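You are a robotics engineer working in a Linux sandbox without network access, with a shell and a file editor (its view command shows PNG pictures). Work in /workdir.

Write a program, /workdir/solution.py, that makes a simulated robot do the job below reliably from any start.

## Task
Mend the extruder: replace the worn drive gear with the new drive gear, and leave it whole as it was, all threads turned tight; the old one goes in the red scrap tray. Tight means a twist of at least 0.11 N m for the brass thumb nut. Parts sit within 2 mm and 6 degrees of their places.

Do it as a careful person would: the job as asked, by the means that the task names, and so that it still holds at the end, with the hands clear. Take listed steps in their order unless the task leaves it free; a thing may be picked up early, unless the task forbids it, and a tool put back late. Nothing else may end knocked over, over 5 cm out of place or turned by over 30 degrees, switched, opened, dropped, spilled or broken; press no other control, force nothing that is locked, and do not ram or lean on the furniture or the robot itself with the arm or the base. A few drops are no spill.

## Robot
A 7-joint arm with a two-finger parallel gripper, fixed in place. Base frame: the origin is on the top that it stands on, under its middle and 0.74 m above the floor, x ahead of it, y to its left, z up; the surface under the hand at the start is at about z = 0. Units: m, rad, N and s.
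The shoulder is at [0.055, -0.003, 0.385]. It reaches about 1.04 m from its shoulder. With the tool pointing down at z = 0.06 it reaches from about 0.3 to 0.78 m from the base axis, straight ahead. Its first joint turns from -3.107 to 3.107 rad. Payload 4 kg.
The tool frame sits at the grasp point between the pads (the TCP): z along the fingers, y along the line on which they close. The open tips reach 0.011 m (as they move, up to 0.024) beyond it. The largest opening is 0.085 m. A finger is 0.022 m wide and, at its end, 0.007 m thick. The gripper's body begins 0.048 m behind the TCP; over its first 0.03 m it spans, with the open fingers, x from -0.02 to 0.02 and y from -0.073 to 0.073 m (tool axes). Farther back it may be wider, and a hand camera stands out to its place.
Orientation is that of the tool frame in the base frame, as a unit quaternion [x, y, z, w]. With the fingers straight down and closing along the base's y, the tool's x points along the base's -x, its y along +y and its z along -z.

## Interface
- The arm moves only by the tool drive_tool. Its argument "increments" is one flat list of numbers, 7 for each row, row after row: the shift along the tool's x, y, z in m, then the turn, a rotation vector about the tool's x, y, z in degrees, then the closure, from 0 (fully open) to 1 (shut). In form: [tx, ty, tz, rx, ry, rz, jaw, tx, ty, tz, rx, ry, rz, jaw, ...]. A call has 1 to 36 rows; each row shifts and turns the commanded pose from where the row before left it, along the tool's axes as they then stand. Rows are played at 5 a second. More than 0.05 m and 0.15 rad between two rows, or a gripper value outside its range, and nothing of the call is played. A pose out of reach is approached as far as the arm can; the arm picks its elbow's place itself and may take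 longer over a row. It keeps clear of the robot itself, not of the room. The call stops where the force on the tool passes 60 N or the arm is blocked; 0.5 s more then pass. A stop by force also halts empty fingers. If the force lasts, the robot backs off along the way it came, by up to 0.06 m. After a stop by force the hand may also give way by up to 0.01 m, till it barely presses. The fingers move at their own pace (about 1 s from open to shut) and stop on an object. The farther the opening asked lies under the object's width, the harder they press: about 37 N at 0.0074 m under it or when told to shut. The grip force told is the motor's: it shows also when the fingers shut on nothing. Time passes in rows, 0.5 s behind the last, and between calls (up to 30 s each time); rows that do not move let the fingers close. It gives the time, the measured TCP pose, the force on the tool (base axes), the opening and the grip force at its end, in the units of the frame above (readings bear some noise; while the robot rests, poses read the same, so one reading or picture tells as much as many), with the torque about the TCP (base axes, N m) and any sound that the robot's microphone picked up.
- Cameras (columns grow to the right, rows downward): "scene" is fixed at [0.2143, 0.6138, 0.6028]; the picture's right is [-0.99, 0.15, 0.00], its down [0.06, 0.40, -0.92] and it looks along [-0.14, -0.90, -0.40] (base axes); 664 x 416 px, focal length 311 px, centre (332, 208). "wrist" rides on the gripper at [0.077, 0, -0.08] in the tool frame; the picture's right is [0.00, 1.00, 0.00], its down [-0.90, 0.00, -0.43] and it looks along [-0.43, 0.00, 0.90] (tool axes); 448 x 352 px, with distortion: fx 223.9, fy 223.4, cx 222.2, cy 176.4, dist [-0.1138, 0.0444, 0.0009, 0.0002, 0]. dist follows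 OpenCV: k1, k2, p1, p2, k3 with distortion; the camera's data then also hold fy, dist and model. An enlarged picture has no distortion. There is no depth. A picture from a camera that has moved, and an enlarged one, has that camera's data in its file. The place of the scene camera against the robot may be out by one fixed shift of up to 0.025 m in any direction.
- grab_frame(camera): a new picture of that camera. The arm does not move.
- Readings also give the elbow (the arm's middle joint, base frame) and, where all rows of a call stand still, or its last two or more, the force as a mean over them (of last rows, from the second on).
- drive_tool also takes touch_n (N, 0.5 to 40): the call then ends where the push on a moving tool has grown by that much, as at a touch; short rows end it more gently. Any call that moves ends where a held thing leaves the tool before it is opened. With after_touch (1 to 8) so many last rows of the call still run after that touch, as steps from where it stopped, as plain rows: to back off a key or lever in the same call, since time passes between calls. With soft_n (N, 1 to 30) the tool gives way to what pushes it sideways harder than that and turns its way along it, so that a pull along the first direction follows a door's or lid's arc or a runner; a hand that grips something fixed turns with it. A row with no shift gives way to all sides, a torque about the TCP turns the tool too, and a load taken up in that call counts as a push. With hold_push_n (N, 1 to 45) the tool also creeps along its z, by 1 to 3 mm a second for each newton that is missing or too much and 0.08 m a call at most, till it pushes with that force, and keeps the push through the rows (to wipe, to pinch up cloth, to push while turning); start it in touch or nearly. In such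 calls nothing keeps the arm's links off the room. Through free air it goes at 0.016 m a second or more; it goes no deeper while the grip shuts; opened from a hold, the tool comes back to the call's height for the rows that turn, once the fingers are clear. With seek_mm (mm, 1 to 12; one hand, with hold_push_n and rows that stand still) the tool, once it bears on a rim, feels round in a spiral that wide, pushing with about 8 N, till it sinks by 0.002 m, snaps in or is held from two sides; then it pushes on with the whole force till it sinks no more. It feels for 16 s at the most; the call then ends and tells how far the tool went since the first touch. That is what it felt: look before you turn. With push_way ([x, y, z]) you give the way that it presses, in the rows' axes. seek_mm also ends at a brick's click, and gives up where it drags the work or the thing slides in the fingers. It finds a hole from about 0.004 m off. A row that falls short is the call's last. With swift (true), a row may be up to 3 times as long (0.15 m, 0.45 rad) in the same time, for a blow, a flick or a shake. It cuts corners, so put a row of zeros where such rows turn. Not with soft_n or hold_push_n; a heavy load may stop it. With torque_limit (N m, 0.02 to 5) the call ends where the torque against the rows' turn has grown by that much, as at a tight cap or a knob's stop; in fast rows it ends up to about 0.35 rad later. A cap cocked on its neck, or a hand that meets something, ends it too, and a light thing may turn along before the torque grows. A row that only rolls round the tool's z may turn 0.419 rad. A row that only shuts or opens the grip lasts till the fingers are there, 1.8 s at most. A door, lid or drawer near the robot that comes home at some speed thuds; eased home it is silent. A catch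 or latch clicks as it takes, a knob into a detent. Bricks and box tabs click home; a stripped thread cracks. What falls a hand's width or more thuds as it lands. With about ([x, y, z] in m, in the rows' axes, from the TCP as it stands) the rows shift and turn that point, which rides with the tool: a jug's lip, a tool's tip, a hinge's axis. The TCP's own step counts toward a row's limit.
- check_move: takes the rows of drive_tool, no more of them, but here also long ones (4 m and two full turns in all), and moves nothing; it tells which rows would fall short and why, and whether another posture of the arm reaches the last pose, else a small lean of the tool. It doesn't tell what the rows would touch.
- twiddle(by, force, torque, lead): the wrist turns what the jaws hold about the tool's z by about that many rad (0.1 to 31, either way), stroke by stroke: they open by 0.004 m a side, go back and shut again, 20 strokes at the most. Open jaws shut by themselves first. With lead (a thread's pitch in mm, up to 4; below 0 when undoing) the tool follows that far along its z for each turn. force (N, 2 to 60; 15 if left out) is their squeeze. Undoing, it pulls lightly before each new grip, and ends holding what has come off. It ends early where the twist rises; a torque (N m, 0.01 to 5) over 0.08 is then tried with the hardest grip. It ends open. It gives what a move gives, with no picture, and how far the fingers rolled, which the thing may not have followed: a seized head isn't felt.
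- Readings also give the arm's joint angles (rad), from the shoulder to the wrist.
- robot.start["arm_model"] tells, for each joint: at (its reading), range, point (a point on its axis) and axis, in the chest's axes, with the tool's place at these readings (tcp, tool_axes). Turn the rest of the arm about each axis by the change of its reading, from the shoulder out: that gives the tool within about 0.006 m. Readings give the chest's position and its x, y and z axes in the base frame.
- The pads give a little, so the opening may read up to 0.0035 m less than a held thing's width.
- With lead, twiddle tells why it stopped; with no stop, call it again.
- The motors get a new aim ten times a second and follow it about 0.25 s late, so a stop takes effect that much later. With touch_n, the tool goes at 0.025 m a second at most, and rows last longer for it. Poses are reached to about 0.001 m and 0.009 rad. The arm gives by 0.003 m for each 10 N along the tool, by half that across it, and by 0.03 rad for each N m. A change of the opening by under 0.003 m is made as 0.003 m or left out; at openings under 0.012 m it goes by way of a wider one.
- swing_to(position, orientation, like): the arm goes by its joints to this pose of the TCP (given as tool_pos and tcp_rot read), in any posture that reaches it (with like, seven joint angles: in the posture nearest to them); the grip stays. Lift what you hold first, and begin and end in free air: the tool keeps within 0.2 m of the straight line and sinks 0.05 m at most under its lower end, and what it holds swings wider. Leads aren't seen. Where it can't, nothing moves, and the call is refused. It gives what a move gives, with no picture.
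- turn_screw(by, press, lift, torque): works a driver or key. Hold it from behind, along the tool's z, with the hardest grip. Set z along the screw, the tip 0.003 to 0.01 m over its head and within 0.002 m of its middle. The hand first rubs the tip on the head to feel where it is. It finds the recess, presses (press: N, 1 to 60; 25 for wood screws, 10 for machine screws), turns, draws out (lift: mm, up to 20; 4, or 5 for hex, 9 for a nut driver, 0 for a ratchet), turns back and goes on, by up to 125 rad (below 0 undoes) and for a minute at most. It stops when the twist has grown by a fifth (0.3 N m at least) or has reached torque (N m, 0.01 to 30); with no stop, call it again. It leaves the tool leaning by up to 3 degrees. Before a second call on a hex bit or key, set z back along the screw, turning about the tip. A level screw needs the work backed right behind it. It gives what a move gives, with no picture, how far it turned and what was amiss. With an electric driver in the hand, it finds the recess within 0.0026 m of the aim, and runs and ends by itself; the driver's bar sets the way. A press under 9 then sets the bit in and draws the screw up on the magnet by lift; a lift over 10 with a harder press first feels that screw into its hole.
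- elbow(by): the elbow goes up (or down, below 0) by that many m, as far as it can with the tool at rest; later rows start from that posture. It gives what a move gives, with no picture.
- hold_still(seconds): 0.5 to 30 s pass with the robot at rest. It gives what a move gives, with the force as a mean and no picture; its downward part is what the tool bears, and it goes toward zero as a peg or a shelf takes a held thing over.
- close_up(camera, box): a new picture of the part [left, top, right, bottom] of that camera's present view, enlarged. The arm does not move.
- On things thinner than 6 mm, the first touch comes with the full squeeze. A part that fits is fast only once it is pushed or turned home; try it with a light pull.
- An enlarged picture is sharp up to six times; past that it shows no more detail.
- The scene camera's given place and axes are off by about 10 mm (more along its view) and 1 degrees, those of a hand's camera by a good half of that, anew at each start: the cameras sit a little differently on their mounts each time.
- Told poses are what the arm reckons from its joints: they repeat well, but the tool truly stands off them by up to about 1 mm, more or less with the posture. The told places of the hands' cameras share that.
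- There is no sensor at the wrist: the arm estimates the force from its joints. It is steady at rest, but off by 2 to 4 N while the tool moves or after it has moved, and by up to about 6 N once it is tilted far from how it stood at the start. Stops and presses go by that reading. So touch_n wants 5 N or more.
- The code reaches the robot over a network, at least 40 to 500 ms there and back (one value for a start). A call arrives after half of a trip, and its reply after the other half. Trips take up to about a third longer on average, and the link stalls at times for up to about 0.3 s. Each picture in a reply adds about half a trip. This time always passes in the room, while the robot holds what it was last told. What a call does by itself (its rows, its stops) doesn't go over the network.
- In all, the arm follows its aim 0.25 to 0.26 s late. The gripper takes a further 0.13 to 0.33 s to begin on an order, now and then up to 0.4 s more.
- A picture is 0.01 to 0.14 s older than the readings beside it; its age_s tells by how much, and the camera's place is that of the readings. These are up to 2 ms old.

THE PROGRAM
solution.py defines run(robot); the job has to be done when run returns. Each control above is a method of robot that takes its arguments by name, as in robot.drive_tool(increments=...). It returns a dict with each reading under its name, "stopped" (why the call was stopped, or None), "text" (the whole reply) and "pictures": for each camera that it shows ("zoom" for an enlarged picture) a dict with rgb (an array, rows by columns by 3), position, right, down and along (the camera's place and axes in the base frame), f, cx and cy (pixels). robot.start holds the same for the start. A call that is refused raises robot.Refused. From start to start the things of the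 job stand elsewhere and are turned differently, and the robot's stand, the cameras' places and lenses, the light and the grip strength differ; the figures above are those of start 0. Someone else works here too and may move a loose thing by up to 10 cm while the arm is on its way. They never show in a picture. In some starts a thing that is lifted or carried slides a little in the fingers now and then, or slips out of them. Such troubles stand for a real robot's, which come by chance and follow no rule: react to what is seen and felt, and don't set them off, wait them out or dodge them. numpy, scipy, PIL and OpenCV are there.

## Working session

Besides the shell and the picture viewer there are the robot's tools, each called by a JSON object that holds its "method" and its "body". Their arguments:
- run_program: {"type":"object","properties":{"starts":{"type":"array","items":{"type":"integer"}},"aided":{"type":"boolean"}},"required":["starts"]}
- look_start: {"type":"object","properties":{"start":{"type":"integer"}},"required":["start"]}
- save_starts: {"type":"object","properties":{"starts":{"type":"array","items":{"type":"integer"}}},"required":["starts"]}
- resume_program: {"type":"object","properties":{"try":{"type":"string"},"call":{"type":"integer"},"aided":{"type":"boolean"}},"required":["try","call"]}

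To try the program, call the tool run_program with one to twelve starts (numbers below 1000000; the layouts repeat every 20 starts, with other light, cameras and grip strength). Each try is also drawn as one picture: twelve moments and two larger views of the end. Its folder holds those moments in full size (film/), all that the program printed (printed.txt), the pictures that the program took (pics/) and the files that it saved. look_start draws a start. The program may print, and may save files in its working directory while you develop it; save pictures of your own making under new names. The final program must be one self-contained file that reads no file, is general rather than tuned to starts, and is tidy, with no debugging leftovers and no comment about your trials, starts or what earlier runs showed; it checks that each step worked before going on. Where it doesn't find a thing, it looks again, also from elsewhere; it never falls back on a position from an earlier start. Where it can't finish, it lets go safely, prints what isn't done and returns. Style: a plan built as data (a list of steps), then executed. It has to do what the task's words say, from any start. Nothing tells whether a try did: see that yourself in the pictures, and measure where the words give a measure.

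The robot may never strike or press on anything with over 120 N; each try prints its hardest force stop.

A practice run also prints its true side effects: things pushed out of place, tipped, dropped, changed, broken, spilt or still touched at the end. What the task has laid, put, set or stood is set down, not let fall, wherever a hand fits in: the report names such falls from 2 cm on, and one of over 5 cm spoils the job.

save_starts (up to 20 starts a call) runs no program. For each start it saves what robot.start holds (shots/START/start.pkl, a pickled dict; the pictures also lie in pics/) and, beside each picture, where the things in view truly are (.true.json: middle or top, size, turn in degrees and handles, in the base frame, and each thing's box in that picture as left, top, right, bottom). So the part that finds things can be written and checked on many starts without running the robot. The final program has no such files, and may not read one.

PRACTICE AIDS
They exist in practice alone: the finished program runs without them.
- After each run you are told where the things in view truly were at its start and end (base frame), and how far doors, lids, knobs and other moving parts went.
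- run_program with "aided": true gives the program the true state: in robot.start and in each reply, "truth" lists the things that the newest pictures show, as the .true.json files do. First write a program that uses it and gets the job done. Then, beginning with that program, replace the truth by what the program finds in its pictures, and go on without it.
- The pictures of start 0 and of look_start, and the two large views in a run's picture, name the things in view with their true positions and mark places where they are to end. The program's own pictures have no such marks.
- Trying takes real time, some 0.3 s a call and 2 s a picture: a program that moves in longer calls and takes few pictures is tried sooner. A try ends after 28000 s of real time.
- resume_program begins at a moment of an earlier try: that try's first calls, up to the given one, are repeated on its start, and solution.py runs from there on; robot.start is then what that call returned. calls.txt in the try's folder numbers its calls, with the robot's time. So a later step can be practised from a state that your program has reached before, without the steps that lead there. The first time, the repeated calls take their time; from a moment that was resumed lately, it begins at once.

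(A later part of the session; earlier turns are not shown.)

```bash
cd /workdir && ls && ls runs | tail -20 && cat dev/brief.sh && cat build.sh && cat dev/crowd.py
```

```text
build.sh
dev
final.py
mont.py
overview.py
pics
runs
shots
solution.py
src
src_013
src_016
start0
019_start20
019_start21
019_start22
019_start23
019_start24
019_start25
019_start26
019_start27
019_start28
019_start29
019_start30
019_start31
020_start32
020_start33
020_start34
020_start35
020_start36
020_start37
020_start38
020_start39
#!/bin/sh
# brief story of a run's log
grep -E "DROP|drops|TIGHT|CROWD|^ +[0-9]+ +[0-9.]+  ?> |! |> recover|> stand_up|> tip_over|best_grasp|tipping_spot|reach_for ->|twidd" "$1/log.txt" | grep -v "> stand_back" | tr -s ' ' | cut -c1-${2:-170}
#!/bin/sh
cd /workdir
cat src/*.py > final.py
if [ "$1" = final ]; then cp final.py solution.py; else cat final.py dev/harness.py $1 > solution.py; fi
python3 -c "import ast;ast.parse(open('solution.py').read())" && wc -l final.py
# dev only: parks the fan and the heat sink close to the extruder and stands nuts and gear next to them
import random
_free = Job.free_spot
def _free2(job, part, bench):
    rnd = _S['rnd']
    if part.place == 'seat' and not part.shape.round:
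        for _ in range(400):
            a = np.radians(rnd.uniform(165, 375)); d = rnd.uniform(0.078, 0.092); p = job.at(d * np.cos(a), d * np.sin(a), 0)
            yaw = a + np.radians(rnd.uniform(-30, 30))
            if np.radians(170) < yaw < np.radians(330) and bench.room(p) > 0.03 and job.hand_room(bench, p[None], job.tool(yaw), part.shape)[0] > -0.004 and job.in_reach(p, yaw, [0.0]):
                _log('TIGHT', _E(p), np.degrees(yaw)); return p, yaw
    if part.place == 'seat' and part.shape is NUT:
        for _ in range(400):
            p = job.at(rnd.uniform(-0.06, 0.1), rnd.uniform(-0.18, -0.14), 0)
            if bench.room(p) > 0.028 and job.hand_room(bench, p[None], job.tool(np.pi), part.shape)[0] > 0: return p, np.pi
    return _free(job, part, bench)
Job.free_spot = _free2
def _crowd(job):
    rnd = _S['rnd']
    for a, b in (('front nut', 'fan'), ('rear nut', 'heat sink')):
        nut, part = job.parts[a], job.parts[b]
        job.find(part); job.pick_up(nut); bench = job.stand_back()
        sides = [heading(part.pose.axes) + k * np.pi / 2 for k in range(4)]
        radial = np.arctan2(*(part.foot - job.origin)[1::-1])
        sides = [s for s in sides if abs(np.cos(s - radial)) < 0.7]
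        for _ in range(200):
            s = rnd.choice(sides) + np.radians(rnd.uniform(-25, 25)); p = part.foot + rnd.uniform(0.036, 0.039) * about_z(s)[:, 0]
            yaw = np.radians(150) + (s - job.yaw - np.radians(150)) % np.pi
            b2 = job.hand_room(bench, p[None], job.tool(yaw), NUT)[0]
            if bench.room(p + 0.006 * about_z(s)[:, 0]) > 0.008 and b2 > -0.008 and job.in_reach(p, yaw, [0.0]):
                _log('CROWD', a, b, _E(p), _E(part.foot)); job.travel(p, job.tool(yaw)); job.set_down(nut, p, yaw); break
        else: job.park(nut)
PLAN.insert(8, ('crowd', _crowd, None))
_run2 = run
def run(robot):
    _S['rnd'] = random.Random(int(np.asarray(robot.start['pictures']['wrist']['rgb']).sum()))
    _run2(robot)
```

```bash
cd /workdir && cat src/e_job.py
```

```text
# ---------------------------------------------------------------- the job
# The extruder's frame has its origin on the bench under the motor shaft; -y is the open side,
# where the tray stands. The hand keeps to that side. Yaws of the hand are given in this frame.

STUD = 15.5 * MM
STUD_TOP = 96 * MM
COVER_TOP = 84 * MM
SHAFT_TOP = 60 * MM
MOTOR_TOP = 48 * MM
TRAY_FLOOR = 4 * MM
ROOM_BEHIND = 0.075
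PITCH = 0.7 * MM
TIGHT = 0.15  # N m, with a margin over what is asked
GOOD_MATCH = 0.62

SEARCH_Z = 0.42
TRAVEL_Z = 0.14
WORK_YAW = np.pi
YAW_RANGE = np.radians([90, 335])
GRIP_LEANS = np.radians([0, -14, 14, -26, 26])
TIPPING_LEANS = np.radians([-28, 62])
STROKE_START, STROKE_ROWS, STROKE_ROW = np.radians(160), 6, np.radians(24)
STROKE_TURNS = STROKE_ROWS * STROKE_ROW / (2 * np.pi)
PAD_CORNER = np.array([11 * MM, 0.0, 24 * MM])
VIEWPOINTS = [(0.0, -0.09, 0.22, 215), (0.04, -0.10, 0.24, 270), (-0.08, -0.10, 0.24, 180),
              (0.02, -0.16, 0.26, 150), (-0.05, -0.06, 0.32, 300), (-0.10, -0.12, 0.28, 320)]


@dataclass(eq=False)
class Part:
    name: str
    shape: Shape
    seat: tuple  # of its underside, in the extruder's frame
    entry_z: float  # the top of the stud or shaft that it goes on
    brass: bool = False
    place: str = "seat"  # or "hand", "bench", "tray", "astray"
    has_fallen: bool = False
    stance: Shape = None  # how it was last seen to lie
    pose: Pose = None  # where it was last seen to lie
    lost_yaw: float = 0.0  # how it was turned when it went astray
    sightings: list = field(default_factory=list)  # since it went astray
    hold: Pose = None  # in the tool's frame
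    hold_seen: np.ndarray = None  # where the camera takes that place to be
    tight_z: float = None  # a nut's top as it was found

    def __post_init__(self):
        self.stance = self.shape

    @property
    def stances(self):
        return [self.shape] + (FALLEN[self.shape] if self.has_fallen else [])

    @property
    def foot(self):
        return self.pose.position - self.stance.height * UP

    @property
    def lean(self):
        """The lean of the hand at which it holds the part level."""
        return float(np.arcsin(self.hold.axes[0, 2])) if self.place == "hand" else 0.0


class Job:
    def __init__(self, robot):
        self.arm = Arm(robot)
        self.origin, self.yaw, self.tray = None, 0.0, None
        self.maps = {}
        self.parts = {part.name: part for part in (
            Part("front nut", NUT, (-STUD, -STUD, COVER_TOP), STUD_TOP, brass=True),
            Part("rear nut", NUT, (STUD, STUD, COVER_TOP), STUD_TOP, brass=True),
            Part("fan", FAN, (0, 0, 74 * MM), STUD_TOP),
            Part("heat sink", SINK, (0, 0, 64 * MM), STUD_TOP),
            Part("worn gear", GEAR, (0, 0, MOTOR_TOP), SHAFT_TOP),
            Part("new gear", GEAR, (0, 0, MOTOR_TOP), SHAFT_TOP, brass=True, place="bench"))}

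    def at(self, x, y, z):
        return self.origin + about_z(self.yaw) @ np.array([x, y, z])

    def local(self, points):
        return (points - self.origin) @ about_z(self.yaw)

    def tool(self, yaw, lean=0.0):
        return pointing_down(self.yaw + yaw, lean)

    def seated(self, part):
        return Pose(self.at(*part.seat) + part.shape.height * UP, about_z(self.yaw))

    def others(self, part):
        """The shape and the top of each other part whose place is known."""
        return [(other.stance, (self.seated(other) if other.place == "seat" else other.pose).position)
                for other in self.parts.values() if other is not part and (other.place == "seat" or other.pose)]

    # -- getting about

    def rise(self, z=TRAVEL_Z):
        if self.arm.aim[2] < z - MM:
            self.arm.go(at_height(self.arm.aim, z), step=0.02)

    def travel(self, point, axes, z=TRAVEL_Z, opening=None):
        self.rise(z)
        self.arm.go_round(at_height(point, z), axes, opening=opening, rest=1)

    def stand_back(self, viewpoint=VIEWPOINTS[0]):
        """Goes to a viewpoint in a fresh posture and maps the bench from there."""
        *position, yaw = viewpoint
        self.rise()
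        self.arm.take_posture(self.at(*position), self.yaw + np.radians(yaw))
        self.maps[viewpoint] = Bench(self.arm.frame(), self.origin, before=self.maps.get(viewpoint))
        return self.maps[viewpoint]

    def bench(self):
        return Bench(self.arm.frame(), self.origin)

    def look_for(self, shape, guess, reach, spread=np.pi, slack=MM):
        """The shape's pose within reach of the guess and slack of its height, or None."""
        view = self.arm.close_up(guess.position, 1.35 * shape.width + 2 * reach)
        if view is None:
            return None
        pose = view.search(shape, guess, reach, spread)
        slack += 0.035 * (view.eye[2] - guess.position[2])
        return pose if pose.score > GOOD_MATCH and abs(pose.position[2] - guess.position[2]) < slack else None

    # -- finding the extruder

    def find_extruder(self):
        arm = self.arm
        self.rise(SEARCH_Z)
        first = azimuth(arm.aim)
        for turn in (0.0, 0.6, -0.6, 1.2, -1.2, 0.3, -0.3, 1.8, -1.8):
            side = float(np.clip(first + turn, -2.2, 2.2))
            lookout = SHOULDER + np.array([0.42 * np.cos(side), 0.42 * np.sin(side), SEARCH_Z])
            arm.take_posture(lookout, side)
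            for spot in Bench(arm.frame(), arm.position, 0.5).teal_things()[:10]:
                pose = self.look_for_cover(at_height(spot, COVER_TOP))
                if pose and self.confirm_extruder(pose):
                    return
                if pose:
                    arm.take_posture(lookout, side)
        raise Unfinished("the extruder was not found")

    def look_for_cover(self, point):
        """The fan with its nuts within a few centimetres of the point, or None."""
        view = self.arm.close_up(point, 0.13)
        if view is None:
            return None
        hub = view.search(HUB, Pose(point, np.eye(3)), 0.04)
        pose = view.search(COVER, Pose(hub.at_level(COVER_TOP), np.eye(3)), 2 * MM)
        if pose.score < GOOD_MATCH or abs(pose.position[2] - COVER_TOP) > 0.025:
            return None
        return Pose(pose.at_level(COVER_TOP), pose.axes)

    def confirm_extruder(self, pose):
        """Looks again from above, which a printed picture fails, and finds the open side by the tray."""
        side = azimuth(pose.position)
        for turn, back in ((0.0, 0.0), (0.7, 0.0), (-0.7, 0.0), (0.0, 0.08)):
            point = at_height(pose.position - back * about_z(side)[:, 0], 0.36)
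            self.arm.go(point, pointing_down(side + turn), rest=1)
            again = self.look_for_cover(pose.position)
            if again is None or apart(again.position, pose.position) > 0.025:
                return False
            self.tray = Bench(self.arm.frame(), again.position).tray()
            if self.tray:
                self.origin, self.yaw = at_height(again.position, 0.0), heading(again.axes)
                if (self.tray.position - self.origin) @ again.axes @ [1, 1, 0] > 0:
                    self.yaw += np.pi
                return True
        raise Unfinished("the scrap tray was not found")

    def calibrate(self):
        """Finds the extruder's exact place and the camera's true mount from views all round the fan."""
        arm, sightings, misfit = self.arm, [], np.inf
        arm.take_posture(self.at(0, -0.03, 0.36), self.yaw + np.radians(215))
        for x, y, z, yaw in ((0, -0.03, 0.26, 215), (0, -0.02, 0.24, 180), (0, 0, 0.14, 180), (0.04, 0, 0.14, 180),
                             (-0.01, -0.04, 0.14, 180), (0, 0, 0.14, 230), (0, 0, 0.14, 290)):
            arm.go(self.at(x, y, z), self.tool(np.radians(yaw)), rest=2)
            guess = Pose(self.at(0, 0, COVER_TOP), about_z(self.yaw))
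            pose = self.look_for(COVER, guess, 0.015, 0.05, slack=0.025)
            if pose:
                sightings.append(pose)
                arm.mount, self.origin, self.yaw, misfit = adjust(sightings, arm.mount, self.origin, self.yaw, COVER_TOP)
        if len(sightings) < 5 or misfit > 0.5 * MM:
            raise Unfinished("the extruder could not be measured")

    # -- finding the loose things

    def is_part(self, part, pose):
        """Whether what was seen at the pose has the part's colour and is not something else of its size."""
        if part.shape.round and is_brass(pose) != part.brass:
            return False
        tops = [top for shape, top in self.others(part) if abs(shape.width - part.shape.width) < 0.01]
        tops += [] if part.shape.round else [self.at(0, 0, MOTOR_TOP)]
        return all(apart(pose.at_level(top[2]), top) > 4 * MM or abs(pose.position[2] - top[2]) > 0.02 for top in tops)

    def look_at(self, part, foot, reach, stances):
        """Looks whether the part lies within reach of the foot in one of these stances, and notes how."""
        astray = part.place == "astray"
        axes = part.pose.axes if part.pose else about_z(part.lost_yaw)
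        fits = [(self.look_for(stance, Pose(foot + stance.height * UP, axes), reach, slack=0.015 if astray else MM),
                 stance) for stance in stances]
        fits = [(pose, stance) for pose, stance in fits if pose and self.is_part(part, pose)]
        if not fits:
            return False
        pose, part.stance = max(fits, key=lambda fit: fit[0].score * fit[1].weight)
        top = foot[2] + part.stance.height
        if astray:
            part.sightings.append(pose)
            top = pose.position[2] if len(part.sightings) == 1 and foot[2] > 0.03 else top
            top = max(crossing_height(part.sightings, top), part.stance.height)
        turn = 0.0 if part.stance.round else wrap(heading(pose.axes) - heading(axes), part.stance.period)
        part.pose = Pose(pose.at_level(top), about_z(turn) @ axes, pose.score, pose.view)
        return True

    def look_again(self, part, reach):
        return self.look_at(part, part.foot, reach, [part.stance])

    def suspects(self, part, bench):
        """Where the part might stand: at its last place, where the map has changed, or where some thing lies."""
        shape = part.shape

        def foot(point, floor):
            return at_height(bench.view.along_sight(point, floor + shape.height / 2), floor)

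        feet = [part.foot] if part.pose else []
        for point, _ in bench.changes(shape)[:5]:
            feet.append(foot(point, 0.0))
            if part.place == "astray":
                feet += [foot(point, z) for z in (COVER_TOP, SHAFT_TOP) if apart(foot(point, z), self.origin) < 0.03]
        things = [(foot(point, 0.0), plain) for point, plain in bench.things(shape)]
        if part.pose:
            things.sort(key=lambda thing: 3 * max(apart(thing[0], part.foot) - 0.11, 0) - thing[1])
        things = [point for point, _ in things
                  if all(apart(point, top) > other.radius for other, top in self.others(part))]
        return [point for point in feet + things if self.local(point)[1] < ROOM_BEHIND + 0.035][:12]

    def find(self, part, first=0):
        """Finds a loose part, beginning with that viewpoint, and gives the map of what lies around it."""
        for viewpoint in VIEWPOINTS[first:] + VIEWPOINTS[:first]:
            bench = self.stand_back(viewpoint)
            for foot in self.suspects(part, bench):
                part.sightings.clear()
                if self.look_at(part, foot, 0.009 + part.shape.width / 5, part.stances):
                    bench.mark(part.pose.position, part.stance.radius + 6 * MM, bare=True)
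                    for shape, top in self.others(part):
                        if top[2] < MOTOR_TOP:
                            bench.mark(top, shape.width / 2, bare=False)
                    return bench
        raise Unfinished(f"the {part.name} was not found")

    def find_tray(self):
        for viewpoint in VIEWPOINTS:
            self.tray = self.stand_back(viewpoint).tray()
            if self.tray:
                return
        raise Unfinished("the scrap tray was not found")

    def on_seat(self, part, slack):
        """The part's pose if it is seen on its stud or shaft, no more than slack over its seat."""
        seat = self.seated(part)
        pose = self.look_for(part.shape, Pose(seat.position + slack / 3 * UP, seat.axes), 4 * MM,
                             np.pi if part.shape.round else 0.05, slack)
        if pose is None:
            return None
        eye, sight = pose.view.eye, pose.position - pose.view.eye
        on_axis = eye + sight * (sight[:2] @ (seat.position - eye)[:2]) / (sight[:2] @ sight[:2])
        if apart(on_axis, seat.position) > 1.5 * MM or not -2 * MM < on_axis[2] - seat.position[2] < slack:
            return None
        return Pose(on_axis, pose.axes, pose.score, pose.view)

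    # -- room for the hand

    def hand_room(self, bench, points, axes, shape):
        """The least gap between the open hand, with its fingertips at each point, and what stands around it."""
        half = (shape.width + shape.gap) / 2 + 4 * MM
        wrist = points - 0.335 * axes[:, 2] - SHOULDER
        reach = np.hypot(wrist[:, 0], wrist[:, 1])
        roll = np.abs(wrap(heading(axes) - np.arctan2(wrist[:, 1], wrist[:, 0])))
        gaps = [np.full(len(points), 0.02), 2 * (reach - 0.255), 2 * (0.7 - reach), 0.2 * (2.6 - roll)]
        bulges = [((0, 0, -back), 0.045) for back in (0.13, 0.2, 0.28)]
        for side in (-1, 1):
            gaps.append(bench.room(points + side * half * axes[:, 1]) - 0.012)
            gaps.append(bench.room(points + side * (half + 0.02) * axes[:, 1]) + 0.004)
            bulges += [((0, side * (half + 0.025), -0.075), 0.022), ((0.077, side * 0.025, -0.105), 0.028)]
        for offset, radius in bulges:
            x, y, z = self.local(points + axes @ offset).T
            bottom = z - 0.02 - radius * abs(axes[2, 0])
            gaps += [np.maximum(np.hypot(x, y) - radius - 0.028, bottom - STUD_TOP), ROOM_BEHIND + 0.25 * z - radius - y]
        return np.min(gaps, axis=0)

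    def in_reach(self, point, yaw, leans):
        """Whether the arm can bring the fingertips down to the point, and lean the hand there in these ways."""
        poses = [(point - PAD_CORNER[2] * axes[:, 2], axes) for axes in (self.tool(yaw, lean) for lean in leans)]
        return self.arm.can_reach([(at_height(poses[0][0], TRAVEL_Z), poses[0][1])] + poses)

    def best_spot(self, part, bench, yaws, leans):
        """Where, and at which yaw, the part has room on the bench, and the hand at each of these leans."""
        points = bench.grid[::3, ::3].reshape(-1, 3)
        fit = np.minimum(bench.room(points) - part.shape.radius - 0.006 * (len(leans) - 1), 0.018)
        for other, top in self.others(part):
            if top[2] < MOTOR_TOP:
                gap = np.linalg.norm((points - top)[:, :2], axis=1) - part.shape.radius - other.radius
                fit = np.minimum(fit, gap - 0.01)
        local = self.local(points)
        cost = (0.05 * np.linalg.norm(local - [0, -0.06, 0], axis=1) + 0.1 * np.maximum(local[:, 1], 0)
< truncated lines 304-438 >
...int + shape.height * UP
        touch = top - axes @ part.hold.position
        arm.go(touch + 0.014 * UP, axes, step=0.025)
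        if not arm.lower(touch[2] - 0.012):
            raise Unfinished(f"the {part.name} did not come to stand")
        part.pose = Pose(top, about_z(heading(self.held_pose(part).axes)))
        part.place = "bench"
        arm.set_opening(shape.width + shape.gap)
        self.rise()

    def park(self, part, spot=None):
        """Sets the held part on a spot of the bench that is seen to be free."""
        for _ in range(4):
            point, yaw = spot or self.free_spot(part, self.stand_back())
            self.travel(point, self.tool(yaw))
            if self.bench().room(point) > part.shape.radius:
                return self.set_down(part, point, yaw)
            spot = None
        raise Unfinished(f"there is no room for the {part.name}")

    # -- parts that have slipped out of the fingers

    def is_seated(self, part):
        """Looks from two sides whether the part is on its stud or shaft."""
        for yaw in (WORK_YAW, WORK_YAW + 1.2):
            self.travel(self.at(*part.seat), self.tool(yaw), opening=0.06)
            if self.on_seat(part, 6 * MM if part.shape is NUT else 2 * MM):
                return True
        return False

    def tip_over(self, shape, spot, yaw, before, after):
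        """Gives the part at the spot a quarter turn, which takes its middle from one height to the other."""
        arm, wide = self.arm, shape.width + shape.gap + 2 * MM
        first, last = (self.tool(yaw, lean) for lean in TIPPING_LEANS)
        corner = spot + max(14.5 * MM - after, 3 * MM) * self.tool(yaw)[:, 0]
        low = corner - first @ PAD_CORNER + 1.5 * MM * UP
        arm.go(low + 0.024 * UP, first, opening=wide)
        arm.lower(low[2], 3 * MM)
        if arm.grip(shape.width):
            middle = first.T @ (at_height(spot, before) - arm.aim)
            arm.go(at_height(spot, 0.04) - first @ middle)
            arm.go(at_height(spot, 0.04) - last @ middle, last, rest=1)
            arm.lower(after - 4 * MM - (last @ middle)[2])
        arm.set_opening(wide)
        arm.go(arm.aim + 0.035 * UP, step=0.02)
        arm.go(at_height(spot, TRAVEL_Z), self.tool(yaw))

    def turn_over(self, part, tips):
        """Sets the held part down where there is room and tips it over, from its edge once or from its face twice."""
        spot, yaw = self.tipping_spot(part, self.stand_back())
        by_its_ends = part.stance.length and abs(part.hold.axes[1, 0]) > 0.7
        self.travel(spot, self.tool(yaw + np.pi / 2 if by_its_ends else yaw))
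        self.set_down(part, spot, yaw + np.pi / 2 if by_its_ends else yaw)
        self.travel(spot, self.tool(yaw))
        part.has_fallen = True
        flat, on_edge = part.shape.height / 2, part.shape.width / 2
        for before, after in [(flat, on_edge), (on_edge, flat)][-tips:]:
            self.tip_over(part.stance, spot, yaw, before, after)

    def stand_up(self, part):
        """Turns a part on the bench over until it is seen upright."""
        for _ in range(5):
            self.find(part)
            if not part.stance.tips:
                return
            self.pick_up(part)
            self.turn_over(part, part.stance.tips)
        raise Unfinished(f"the {part.name} could not be stood up")

    def pick_up_scrap(self, part):
        """Picks up scrap that has fallen, unless it lies in the tray where the fingers cannot get at it."""
        try:
            self.pick_up(part)
        except Unfinished:
            if part.pose is None or np.any(np.abs((part.foot - self.tray.position) @ self.tray.axes)[:2] > TRAY_SIZE[:2] / 2):
                raise
            part.place = "tray"
        return part.place == "hand"

    def recover(self, part):
        """Sees to it that a part gone astray is on its seat or, unless it is scrap, upright on a free spot."""
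        part.pose, part.stance = None, part.shape
        if self.is_seated(part):
            part.place = "seat"
            return
        part.has_fallen = True
        if part.name != "worn gear":
            self.pick_up(part)
            self.park(part)
            self.stand_up(part)

    # -- the nuts

    def over_nut(self, nut):
        """Puts the open fingers round the nut, ready for a stroke."""
        seat = self.at(*nut.seat)
        self.travel(seat, self.tool(STROKE_START), opening=NUT.width + NUT.gap)
        self.arm.go(seat + (NUT.grip_z + 0.016) * UP)
        if not self.reach_down(seat + NUT.grip_z * UP):
            raise Unfinished(f"the fingers do not fit round the {nut.name}")

    def rolls(self, way, opening, rows=STROKE_ROWS):
        return [(NO_MOVE, way * STROKE_ROW * UP, opening)] * rows

    def strokes(self, count, way, press=0.0):
        """Turns the nut stroke by stroke, off (way 1) or on (way -1); begins and ends open."""
        wide = NUT.width + NUT.gap
        push = [(-press * UP, NO_MOVE, 0.0)] if press else []
        ease = [(press * UP, NO_MOVE, wide)] if press else []
        turn = [(NO_MOVE, NO_MOVE, 0.0)] + push + self.rolls(way, 0.0) + [(NO_MOVE, NO_MOVE, wide)] + ease
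        back = self.rolls(-way, wide)
        stroke = turn + back if way > 0 else back + turn
        for done in range(0, count, 2):
            if not self.arm.play(stroke * min(2, count - done)):
                raise Unfinished(f"the nut's stroke was stopped ({self.arm.stopped})")

    def nut_top(self, nut):
        self.arm.rest()
        pose = self.on_seat(nut, 0.013)
        if pose is None:
            raise Slipped
        return pose.position[2]

    def comes_off(self, nut):
        """Grips the nut and pulls lightly; keeps hold of it if it follows."""
        arm, start = self.arm, self.arm.aim
        top = at_height(self.at(*nut.seat), self.nut_top(nut))
        before = at_height(start, max(top[2] - NUT.height + NUT.grip_z, start[2]))
        arm.go(before)
        if not self.take(nut, Pose(top, about_z(self.yaw))):
            raise Unfinished(f"the {nut.name} could not be gripped")
        arm.go(before + 4 * MM * UP, rest=2)
        if arm.position[2] - before[2] > 2.6 * MM:
            return True
        arm.go(before)
        self.let_go(nut)
        arm.go(start)
        return False

    def unscrew(self, nut):
        self.over_nut(nut)
        if nut.tight_z is None:
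            nut.tight_z = self.nut_top(nut)
            self.strokes(16, 1)
        for _ in range(8):
            if self.comes_off(nut):
                return
            self.strokes(2, 1)
        raise Unfinished(f"the {nut.name} does not come off")

    def run_down(self, nut):
        """Turns the nut on until it is as low as it was found and the fingers slide on it."""
        last_strokes = False
        for _ in range(10):
            turns = (self.nut_top(nut) - nut.tight_z) / PITCH
            if last_strokes and turns < 1:
                return
            last_strokes = turns < 2.5
            count = np.ceil((max(turns, 0) + 0.6) / STROKE_TURNS) if last_strokes else 5
            self.strokes(int(count), -1, 1.5 * MM if turns > 5 else 0.0)
        raise Unfinished(f"the {nut.name} does not run down its thread")

    # -- taking parts off and putting them on

    def let_go(self, part):
        part.place = "seat"
        self.arm.set_opening(part.shape.width + part.shape.gap)

    def lift_off(self, part):
        """Takes the part off its studs or shaft."""
        arm, shape = self.arm, part.shape
        if shape is NUT:
            self.unscrew(part)
        else:
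            seat = self.at(*part.seat)
            self.travel(seat, self.tool(WORK_YAW), opening=shape.width + shape.gap)
            arm.go(seat + (shape.grip_z + 0.016) * UP, step=0.02, rest=1)
            if not self.reach_down(seat + shape.grip_z * UP) or not self.take(part, self.seated(part)):
                raise Unfinished(f"the {part.name} could not be gripped")
        start = arm.aim
        if not arm.move(at_height(start, part.entry_z + shape.height + part.hold.position[2] + 4 * MM), step=5 * MM):
            arm.lower(start[2])
            self.let_go(part)
            raise Unfinished(f"the {part.name} is stuck")
        self.rise()

    def fitting_axes(self, part):
        """The tool's axes at which the held part has the turn of its seat, or else half a turn more."""
        if part.shape.round:
            return self.tool(WORK_YAW)
        yaw = heading(self.arm.axes) - heading(self.held_pose(part).axes)
        return self.tool(np.radians(225) + wrap(yaw - np.radians(225), np.pi))

    def insert(self, part):
        """Lowers the held part onto its studs or shaft; tells whether it went down."""
        arm, shape, axes = self.arm, part.shape, self.fitting_axes(part)
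        seat = self.seated(part).position
        entry = at_height(seat, part.entry_z + shape.height)
        slack = 8 * MM if shape is NUT else 4 * MM
        self.travel(seat - axes @ part.hold.position, axes)
        for attempt in range(3):
            arm.go(entry + 8 * MM * UP - axes @ part.hold.position, step=0.02, rest=2)
            self.check_grip(part)
            home_z = (seat - axes @ part.hold.position)[2]
            arm.go(entry + 3 * MM * UP - axes @ part.hold.position, rest=1)
            arm.lower(home_z - 4 * MM)
            if arm.position[2] - home_z > slack:
                arm.play([(NO_MOVE, NO_MOVE, 0.0)] * 4, hold_push_n=8, seek_mm=2 + attempt)
            if arm.position[2] - home_z > slack:
                arm.lower(home_z - 4 * MM)
            if arm.position[2] - home_z < slack:
                return True
            arm.go(at_height(arm.aim, entry[2] + 8 * MM + part.hold.position[2]), step=5 * MM)
        return False

    # -- the steps of the plan

    def take_off(self, part):
        if part.place == "seat":
            spot = self.free_spot(part, self.stand_back())
            self.lift_off(part)
            self.park(part, spot)

    def scrap(self, part):
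        if part.place == "seat":
            self.find_tray()
            self.lift_off(part)
        elif not self.pick_up_scrap(part):
            return
        for _ in range(6):
            self.travel(self.tray.position, self.tool(WORK_YAW))
            tray = self.bench().tray()
            if tray and apart(tray.position, self.arm.position) < 0.012:
                break
            self.tray = tray
            if tray is None:
                self.find_tray()
        else:
            raise Unfinished("the scrap tray could not be reached")
        self.set_down(part, at_height(tray.position, TRAY_FLOOR), WORK_YAW)
        part.place = "tray"
        if not self.look_at(part, part.foot, 0.012, part.stances):
            raise Slipped

    def put_on(self, part):
        if part.place == "seat":
            return
        for _ in range(4):
            self.pick_up(part)
            if abs(part.lean) < 0.1 and abs(part.hold.position[0]) < part.shape.width / 6 and self.insert(part):
                self.let_go(part)
                if not self.is_seated(part):
                    raise Slipped
                return
            self.park(part)
        raise Unfinished(f"the {part.name} does not go on")

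    def screw_on(self, nut):
        """A nut that drops past the start of the thread is the wrong way up, though its faces look alike."""
        for _ in range(3):
            self.put_on(nut)
            self.over_nut(nut)
            if self.nut_top(nut) > nut.tight_z + 2 * MM:
                return self.run_down(nut)
            self.lift_off(nut)
            self.turn_over(nut, 2)
            self.stand_up(nut)
        raise Unfinished(f"the {nut.name} does not take the thread")

    def tighten(self, nut):
        """Turns the nut on until the wrist feels it stand the twist that counts as tight."""
        arm, wide = self.arm, NUT.width + NUT.gap
        self.over_nut(nut)
        start = arm.aim
        for _ in range(6):
            arm.play(self.rolls(1, wide, 4))
            if arm.holds_twist(TIGHT, PITCH):
                return
            arm.go(start, self.tool(STROKE_START), opening=wide)
            self.strokes(2, -1)
        raise Unfinished(f"the {nut.name} does not come tight")

    def inspect(self):
        self.travel(self.origin, self.tool(WORK_YAW), opening=WIDEST)
        for name in ("fan", "front nut", "rear nut"):
            if not self.on_seat(self.parts[name], 1.5 * MM):
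                raise Unfinished(f"the {name} is not in its place")

    def carry_out(self, step, name):
        """Does one step of the plan, taking it up again whenever its part goes astray."""
        if name is None:
            return step(self)
        part = self.parts[name]
        for _ in range(6):
            try:
                if part.place == "astray":
                    self.recover(part)
                return step(self, part)
            except Slipped:
                part.lost_yaw = heading(self.held_pose(part).axes) if part.place == "hand" else self.yaw
                part.place = "astray"
        raise Unfinished(f"the {name} keeps going astray")

    def withdraw(self):
        """Sets down what is held and takes the hand clear."""
        for part in self.parts.values():
            if part.place == "hand" and self.arm.held_width:
                self.park(part)
        if self.origin is not None:
            self.rise()
            self.arm.go_round(self.at(0, -0.08, 0.25), self.tool(WORK_YAW))


PLAN = [
    ("find the extruder", Job.find_extruder, None),
    ("measure the extruder", Job.calibrate, None),
    ("find the new gear", Job.find, "new gear"),
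    ("take off the front nut", Job.take_off, "front nut"),
    ("take off the rear nut", Job.take_off, "rear nut"),
    ("take off the fan", Job.take_off, "fan"),
    ("take off the heat sink", Job.take_off, "heat sink"),
    ("put the worn gear in the scrap tray", Job.scrap, "worn gear"),
    ("put on the new gear", Job.put_on, "new gear"),
    ("put on the heat sink", Job.put_on, "heat sink"),
    ("put on the fan", Job.put_on, "fan"),
    ("screw on the rear nut", Job.screw_on, "rear nut"),
    ("screw on the front nut", Job.screw_on, "front nut"),
    ("tighten the rear nut", Job.tighten, "rear nut"),
    ("tighten the front nut", Job.tighten, "front nut"),
    ("inspect the extruder", Job.inspect, None),
]


def run(robot):
    job = Job(robot)
    for number, (_, step, name) in enumerate(PLAN):
        try:
            job.carry_out(step, name)
        except (Unfinished, robot.Refused) as trouble:
            print(f"Stopped: {trouble}. Not done: {'; '.join(title for title, _, _ in PLAN[number:])}.")
            break
    else:
        print("The extruder is mended.")
    try:
        job.withdraw()
    except (Unfinished, Slipped, robot.Refused) as trouble:
        print(f"The hand could not be taken clear: {trouble}.")
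```

```bash
cd /workdir && sed -n 295,445p src/e_job.py
```

```text
        """Where, and at which yaw, the part has room on the bench, and the hand at each of these leans."""
        points = bench.grid[::3, ::3].reshape(-1, 3)
        fit = np.minimum(bench.room(points) - part.shape.radius - 0.006 * (len(leans) - 1), 0.018)
        for other, top in self.others(part):
            if top[2] < MOTOR_TOP:
                gap = np.linalg.norm((points - top)[:, :2], axis=1) - part.shape.radius - other.radius
                fit = np.minimum(fit, gap - 0.01)
        local = self.local(points)
        cost = (0.05 * np.linalg.norm(local - [0, -0.06, 0], axis=1) + 0.1 * np.maximum(local[:, 1], 0)
                + 0.5 * np.maximum(0.28 - np.linalg.norm(points - SHOULDER, axis=1), 0))
        room = np.array([[self.hand_room(bench, points, self.tool(yaw, lean), part.stance) for lean in leans]
                         for yaw in yaws])
        room = np.minimum(room.min(1), fit)
        merit = room - cost - 0.0013 * np.abs(yaws - WORK_YAW)[:, None]
        for _ in range(30):
            k, best = np.unravel_index(merit.argmax(), merit.shape)
            if room[k, best] < -0.01:
                break
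            if self.in_reach(points[best], yaws[k], leans):
                return points[best], yaws[k]
            merit[np.ix_(np.abs(yaws - yaws[k]) < 0.2, np.linalg.norm(points - points[best], axis=1) < 0.025)] = -np.inf
        raise Unfinished(f"there is no room for the {part.name}")

    def free_spot(self, part, bench):
        return self.best_spot(part, bench, np.radians([180, 225, 270]), [part.lean])

    def tipping_spot(self, part, bench):
        return self.best_spot(part, bench, np.radians(np.arange(90, 231, 10)), TIPPING_LEANS)

    def best_grasp(self, part, bench, tried):
        """The yaw and lean of the hand that have most room around the part, unlike those tried in vain; or None."""
        shape, own = part.stance, heading(part.pose.axes) - self.yaw
        if shape.round:
            costs = {yaw: 0.0 for yaw in np.arange(*YAW_RANGE, np.radians(10))}
        else:
            costs = {(own + turn) % (2 * np.pi): cost
                     for turn, cost in zip(np.radians([180, 270, 0, 90]), (0.0, 0.005, 0.018, 0.02))}

        rooms = {(yaw, lean): self.hand_room(bench, part.foot[None], self.tool(yaw, lean), shape)[0]
                 for yaw in costs if YAW_RANGE[0] <= yaw <= YAW_RANGE[1] for lean in GRIP_LEANS}

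        def merit(grasp):
            yaw, lean = grasp
            return (rooms[grasp] - costs[yaw] - 0.004 * abs(yaw - np.radians(215))
                    - (0.02 + 0.02 * abs(lean) if lean else 0.0)
                    - 0.015 * sum(abs(np.sin(yaw - earlier)) < 0.4 for earlier in tried))

        for yaw, lean in sorted(rooms, key=merit, reverse=True)[:40]:
            if rooms[yaw, lean] > -0.03 and self.in_reach(part.foot, yaw, [lean]):
                return yaw, lean
        return None

    # -- picking up and setting down

    def note_hold(self, part, pose, seen):
        arm = self.arm
        part.hold = Pose((pose.position - arm.position) @ arm.axes, arm.axes.T @ pose.axes)
        part.hold_seen = (seen - arm.position) @ arm.axes

    def held_pose(self, part):
        arm = self.arm
        return Pose(arm.position + arm.axes @ part.hold.position, arm.axes @ part.hold.axes)

    def take(self, part, pose):
        """Shuts the fingers on a part that is known to be at the pose; tells whether they hold it."""
        arm, shape = self.arm, part.stance
        if not arm.grip(shape.span(heading(arm.axes) - heading(pose.axes))):
            arm.set_opening(shape.width + shape.gap)
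            return False
        part.place = "hand"
        seen = self.look_for(shape, pose, 3 * MM, np.pi if shape.round else 0.1, slack=2 * MM)
        if seen:
            turn = 0.0 if shape.round else wrap(heading(seen.axes) - heading(pose.axes), shape.period)
            pose = Pose(seen.at_level(pose.position[2]), about_z(turn) @ pose.axes)
        self.note_hold(part, pose, (seen or pose).position)
        return True

    def reach_down(self, point, aside=0.8 * MM):
        """Lowers the open fingers to the point, or steps aside if they land on something; tells whether they got down."""
        arm, above = self.arm, self.arm.aim[2]
        for steps in (0, 1, -1, 2, -2):
            arm.go(at_height(point + steps * aside * arm.aim_axes[:, 0], above))
            if not arm.lower(point[2], 3 * MM) or arm.position[2] < point[2] + 2 * MM:
                return True
            arm.go(at_height(arm.aim, above))
        return False

    def reach_for(self, part, yaw, lean):
        """Lowers the open fingers round a loose part, looking afresh at each stage; tells whether they got there."""
        arm, shape, axes = self.arm, part.stance, self.tool(yaw, lean)
        span = shape.span(self.yaw + yaw - heading(part.pose.axes))
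        opening = span + shape.gap + 4 * MM
        tip = np.array([-15 * MM * np.sin(lean), 0.0, PAD_CORNER[2]])
        offset = (shape.grip_z - tip[2] + (PAD_CORNER[0] - abs(tip[0])) * abs(np.sin(lean))) * UP - axes @ tip
        self.travel(part.foot + offset, axes, max(TRAVEL_Z, part.foot[2] + 0.07), opening + 6 * MM)
        if not self.look_again(part, 0.012):
            return False
        unsure = part.place == "astray" or shape.tips  # a part that leans or lies may match badly from close by
        if not arm.move(part.foot + offset + 0.025 * UP, opening=opening, rest=1, touch_n=8):
            return False
        if not self.look_again(part, 5 * MM) and not unsure:
            return False
        goal = part.foot + offset
        if not self.reach_down(goal, 4 * MM):
            arm.set_opening(span + 4 * MM)
            if not self.reach_down(goal, 4 * MM):
                return False
        offset += at_height(arm.aim - goal, 0.0)
        arm.rest()
        if not self.look_again(part, 3 * MM) and not unsure:
            return False
        if apart(part.foot + offset, arm.position) > 0.4 * MM:
            arm.move(arm.aim + 0.7 * at_height(part.foot + offset - arm.position, 0.0))
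        return True

    def pick_up(self, part):
        """Finds a loose part and takes it."""
        tried = []
        for attempt in range(6):
            bench = self.find(part, attempt // 2)
            grasp = self.best_grasp(part, bench, [yaw for foot, yaw in tried if apart(foot, part.foot) < 0.02])
            if grasp is None:
                continue
            if self.reach_for(part, *grasp) and self.take(part, part.pose):
                return
            tried.append((part.foot, grasp[0]))
        raise Unfinished(f"the {part.name} could not be picked up")

    def check_grip(self, part):
        """Looks at the held part and notes where it has slid to in the fingers."""
        arm, shape = self.arm, part.shape
        pose = self.look_for(shape, self.held_pose(part), 6 * MM, np.pi if shape.round else 0.03, slack=4 * MM)
        if pose is None:
            return
        slide = (pose.position - arm.position) @ arm.axes - part.hold_seen
        sight = (part.hold_seen - arm.camera_at) / np.linalg.norm(part.hold_seen - arm.camera_at)
        if abs(slide @ sight) < MM:  # less than the camera can tell
            slide -= (slide @ sight) * sight
        part.hold.position, part.hold_seen = part.hold.position + slide, part.hold_seen + slide

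    def set_down(self, part, point, yaw):
        """Lowers the held part until it stands on the point below, and lets go."""
        arm, shape, axes = self.arm, part.stance, self.tool(yaw, part.lean)
        top = point + shape.height * UP
        touch = top - axes @ part.hold.position
        arm.go(touch + 0.014 * UP, axes, step=0.025)
        if not arm.lower(touch[2] - 0.012):
            raise Unfinished(f"the {part.name} did not come to stand")
        part.pose = Pose(top, about_z(heading(self.held_pose(part).axes)))
        part.place = "bench"
        arm.set_opening(shape.width + shape.gap)
```

```bash
cd /workdir && cat src/d_arm.py && cat src/c_bench.py
```

```text
# ---------------------------------------------------------------- moving

WIDEST = 85 * MM
SHOULDER = np.array([0.055, 0.0, 0.0])
NO_MOVE = np.zeros(3)


def pointing_down(yaw, lean=0.0):
    """The tool's axes with the fingers down and the camera on the side yaw; a lean raises the camera."""
    return about_z(yaw) @ np.diag([1.0, -1.0, -1.0]) @ rotation([0.0, lean, 0.0])


def azimuth(point):
    return float(np.arctan2(point[1] - SHOULDER[1], point[0] - SHOULDER[0]))


class Arm:
    """Moves in the base frame, keeps track of the commanded pose and watches what is held."""

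    def __init__(self, robot):
        self.robot = robot
        self.opening = WIDEST
        self.held_width = None
        self.read(robot.start)
        self.aim, self.aim_axes = self.position, self.axes
        self.mount = np.zeros(6)
        camera = View(robot.start["pictures"]["wrist"], self.mount)
        self.lens = camera.picture
        self.camera_at, self.camera_axes = self.axes.T @ (camera.eye - self.position), self.axes.T @ camera.axes

    def read(self, reply):
        self.position = np.array(reply["tool_pos"])
        self.axes = Rotation.from_quat(reply["tcp_rot"]).as_matrix()
        self.width = reply["gripper_width"]
        self.wrist = reply["joint angles"][6]
        self.stopped = reply["stopped"]
        self.fell_short = "out of reach" in reply["text"]

    def play(self, steps, **options):
        """Plays steps of (shift, turn, opening) and tells whether all of them ran."""
        for first in range(0, len(steps), 36):
            start, rows = self.aim, []
            for shift, turn, self.opening in steps[first:first + 36]:
                rows += [*self.aim_axes.T @ shift, *np.degrees(self.aim_axes.T @ turn), 1 - self.opening / WIDEST]
                self.aim, self.aim_axes = self.aim + shift, rotation(turn) @ self.aim_axes
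            self.read(self.robot.drive_tool(increments=[float(value) for value in rows], **options))
            if self.stopped and "row's line" in self.stopped:
                way = (self.aim - start) / np.linalg.norm(self.aim - start)
                self.aim = start + way * (way @ (self.position - start))
            elif self.stopped or self.fell_short or "hold_push_n" in options:
                self.aim, self.aim_axes = self.position, self.axes
            self.check_hold()
            if self.stopped:
                return False
        return True

    def check_hold(self):
        if not self.held_width:
            return
        if self.stopped and "row's line" not in self.stopped:
            stopped = self.stopped
            self.read(self.robot.drive_tool(increments=[0, 0, 0, 0, 0, 0, 1] * 4))
            self.stopped = stopped
        if self.width < self.held_width - 6 * MM:
            self.held_width = None
            raise Slipped

    def move(self, position, axes=None, opening=None, step=0.04, rest=0, **options):
        """Goes straight to a pose, in rows no longer than step and none so short as to be lost."""
        opening = self.opening if opening is None else opening
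        shift = position - self.aim
        turn = NO_MOVE if axes is None else Rotation.from_matrix(axes @ self.aim_axes.T).as_rotvec()
        length, angle = np.linalg.norm(shift), np.linalg.norm(turn)
        count = max(int(np.ceil(max(length / step, angle / 0.14))), 1)
        shifts, turns = min(count, int(length / (0.15 * MM))), min(count, int(angle / 0.003))
        steps = [(shift / shifts if k < shifts else NO_MOVE, turn / turns if k < turns else NO_MOVE, opening)
                 for k in range(count + rest)]
        return self.play(steps, **options)

    def go(self, position, axes=None, **options):
        """A move through free air, which has to arrive."""
        if not self.move(position, axes, **options):
            raise Unfinished(f"the arm was stopped ({self.stopped})")

    def can_reach(self, poses):
        """Whether the tool could go through these pairs of position and axes, one after the other."""
        rows = []
        for (start, axes), (goal, goal_axes) in zip([(self.aim, self.aim_axes)] + poses, poses):
            turn = Rotation.from_matrix(axes.T @ goal_axes).as_rotvec()
            rows += [*axes.T @ (goal - start), *np.degrees(turn), 1 - self.opening / WIDEST]
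        return "would fall short" not in self.robot.check_move(increments=[float(value) for value in rows])["text"]

    def lower(self, z, step=2 * MM):
        """Sinks to the height z, or until something is touched; tells whether it was."""
        return not self.move(at_height(self.aim, z), step=step, touch_n=6)

    def rest(self, rows=2):
        self.play([(NO_MOVE, NO_MOVE, self.opening)] * rows)

    def set_opening(self, opening):
        self.held_width = None
        self.play([(NO_MOVE, NO_MOVE, opening)] * 2)

    def grip(self, width):
        """Shuts the fingers and tells whether they hold something of that width."""
        self.set_opening(0.0)
        self.held_width = self.width if abs(self.width - width) < 2.5 * MM else None
        return self.held_width is not None

    def holds_twist(self, torque, pitch):
        """Turns what stands between the fingers on its thread; tells whether it stood that torque."""
        self.read(self.robot.twiddle(by=0.7, force=30, torque=torque, lead=pitch / MM))
        self.aim, self.aim_axes, self.opening = self.position, self.axes, self.width
        return "torque asked for" in (self.stopped or "")

    def go_round(self, position, axes, **options):
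        """Goes to a pose, turning the way round that the wrist allows."""
        side = azimuth(position)
        turn = wrap(heading(axes) - side) - self.wrist + side - azimuth(self.aim)
        if abs(turn) > 2.0:
            self.go(self.aim, about_z(turn / 2) @ self.aim_axes)
        self.go(position, axes, **options)

    def take_posture(self, position, yaw):
        """Goes to a pose with the fingers wide open if they are empty, then sets the elbow straight up."""
        axes, side = pointing_down(yaw), azimuth(position)
        self.go_round(position, axes, opening=0.0 if self.held_width else WIDEST)
        try:
            self.read(self.robot.swing_to(position=position.tolist(),
                                          orientation=Rotation.from_matrix(axes).as_quat().tolist(),
                                          like=[side, 0.5, 0.0, 1.6, 0.0, 1.0, float(wrap(yaw - side))]))
        except self.robot.Refused:
            return
        self.aim, self.aim_axes = (self.position, self.axes) if self.stopped else (position, axes)
        self.check_hold()

    def frame(self):
        return View(self.robot.grab_frame(camera="wrist")["pictures"]["wrist"], self.mount)

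    def close_up(self, point, size):
        """An enlarged picture of a patch that wide around the point, or None if that is out of view."""
        axes = self.axes @ self.camera_axes
        view = View({**self.lens, "position": self.position + self.axes @ self.camera_at,
                     "right": axes[:, 0], "down": axes[:, 1], "along": axes[:, 2]}, self.mount)
        full = np.array(view.rgb.shape[1::-1], float)
        middle = view.pixels(point)
        if np.any(middle < 0.03 * full) or np.any(middle > 0.97 * full):
            return None
        half = full / 2 * np.clip(size * view.scale(point) / full[1], 1 / 6, 1)
        middle = np.clip(middle, half, full - half)
        reply = self.robot.close_up(camera="wrist", box=[int(edge) for edge in (*middle - half, *middle + half)])
        return View(reply["pictures"]["zoom"], self.mount)


class Bench:
    """The bench top around a point, as one wide picture shows it; before is an earlier map from the same place."""
    STEP = 2 * MM

    def __init__(self, view, middle, half=0.3, before=None):
        self.view, self.middle, self.half = view, middle, half
        self.grid = table_grid(middle, half, self.STEP)
        self.points = self.grid.reshape(-1, 3)
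        self.colours = view.balanced()
        self.top = view.sample(self.colours, self.grid)
        self.top_before = before.top if before else self.top
        light = self.colours.mean(2)
        detail = np.abs(self.colours - cv2.GaussianBlur(self.colours, (0, 0), 2.5)).max(2) / (light + 0.1)
        bare = (light > 0.5) & (np.ptp(self.colours, axis=2) < 0.3 * light) & (detail < 0.055)
        bare = (view.sample(bare.astype(np.float32), self.grid) > 0.5).astype(np.uint8)
        count, patches = cv2.connectedComponents(cv2.erode(bare, np.ones((3, 3), np.uint8)))
        near = np.linalg.norm(self.grid[..., :2] - middle[:2], axis=2) < 0.15
        largest = 1 + np.bincount(patches[near], minlength=count + 1)[1:].argmax()
        self.bare = cv2.dilate((patches == largest).astype(np.uint8), np.ones((3, 3), np.uint8)) > 0
        self.measure_gaps()

    def mark(self, top, radius, bare):
        """Counts the bench as bare, or as taken, where the thing with that top and radius covers or hides it."""
        for z in (0.0, top[2] / 2, top[2]):
            smear = self.view.along_sight(at_height(top, z), 0.0)
            self.bare[np.linalg.norm(self.grid - smear, axis=2) < radius] = bare
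        self.measure_gaps()

    def measure_gaps(self):
        bare = np.pad(cv2.medianBlur(self.bare.astype(np.uint8), 3), 1)
        self.gaps = cv2.distanceTransform(bare, cv2.DIST_L2, 5)[1:-1, 1:-1] * self.STEP

    def room(self, points):
        """The distance from each point to the nearest thing."""
        cells = np.rint((np.asarray(points)[..., :2] - self.grid[0, 0, :2]) / self.STEP).astype(int)
        cells = np.clip(cells, 0, len(self.gaps) - 1)
        return self.gaps[cells[..., 1], cells[..., 0]]

    def blobs(self, values, size, least, alone=1.0):
        """Places where the values stand out over about that size, and by how much; the plainest first."""
        blur = 0.33 * size / self.STEP
        values = values.astype(np.float32)
        standing = cv2.GaussianBlur(values, (0, 0), blur) - alone * cv2.GaussianBlur(values, (0, 0), 2.5 * blur)
        return [(self.points[k], float(standing.flat[k])) for k in peaks(standing, 2 * int(1.5 * blur) + 1)
                if standing.flat[k] > least]

    def things(self, shape):
        """Blobs where something of the shape's size lies."""
        solid = cv2.morphologyEx((~self.bare).astype(np.uint8), cv2.MORPH_CLOSE, np.ones((3, 3), np.uint8))
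        return self.blobs(solid, 1.2 * shape.width + 6 * MM, 0.05, alone=1.7)

    def changes(self, shape):
        """Blobs where something of the shape's size has come or gone since the earlier map."""
        around = np.ones((3, 3), np.uint8)
        change = np.maximum(self.top - cv2.dilate(self.top_before, around),
                            cv2.erode(self.top_before, around) - self.top)
        change = (change / (self.top + self.top_before + 0.2)).max(2)
        return self.blobs(np.clip(change / 0.15, 0, 1), shape.width + 4 * MM, 0.08)

    def teal_things(self):
        red, green, blue = self.colours.transpose(2, 0, 1)
        teal = np.minimum(green, blue) - red - 0.4 * np.abs(green - blue) > 0.2 * (green + 0.08)
        return [point for point, _ in self.blobs(self.view.sample(teal.astype(np.float32), self.grid), 0.075, 0.06)]

    def tray(self):
        """The rim of the red tray, with its long side as x, or None."""
        red, green, blue = self.colours.transpose(2, 0, 1)
        is_red = (red > 0.22) & (red > 1.5 * np.maximum(green, blue)) & (green - blue < 0.2 * (red - blue))
        grid = table_grid(self.middle, self.half, self.STEP, TRAY_SIZE[2])
        mask = (self.view.sample(is_red.astype(np.float32), grid) > 0.5).astype(np.uint8)
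        mask = cv2.morphologyEx(mask, cv2.MORPH_CLOSE, np.ones((3, 3), np.uint8))
        for contour in cv2.findContours(mask, cv2.RETR_EXTERNAL, cv2.CHAIN_APPROX_SIMPLE)[0]:
            middle, sides, angle = cv2.minAreaRect(contour)
            excess = np.sort(sides)[::-1] * self.STEP - TRAY_SIZE[:2]
            if np.all((excess > -0.012) & (excess < 0.025)):
                yaw = np.radians(angle + (90 if sides[0] < sides[1] else 0))
                return Pose(grid[0, 0] + np.array([*middle, 0]) * self.STEP, about_z(yaw))
        return None
```

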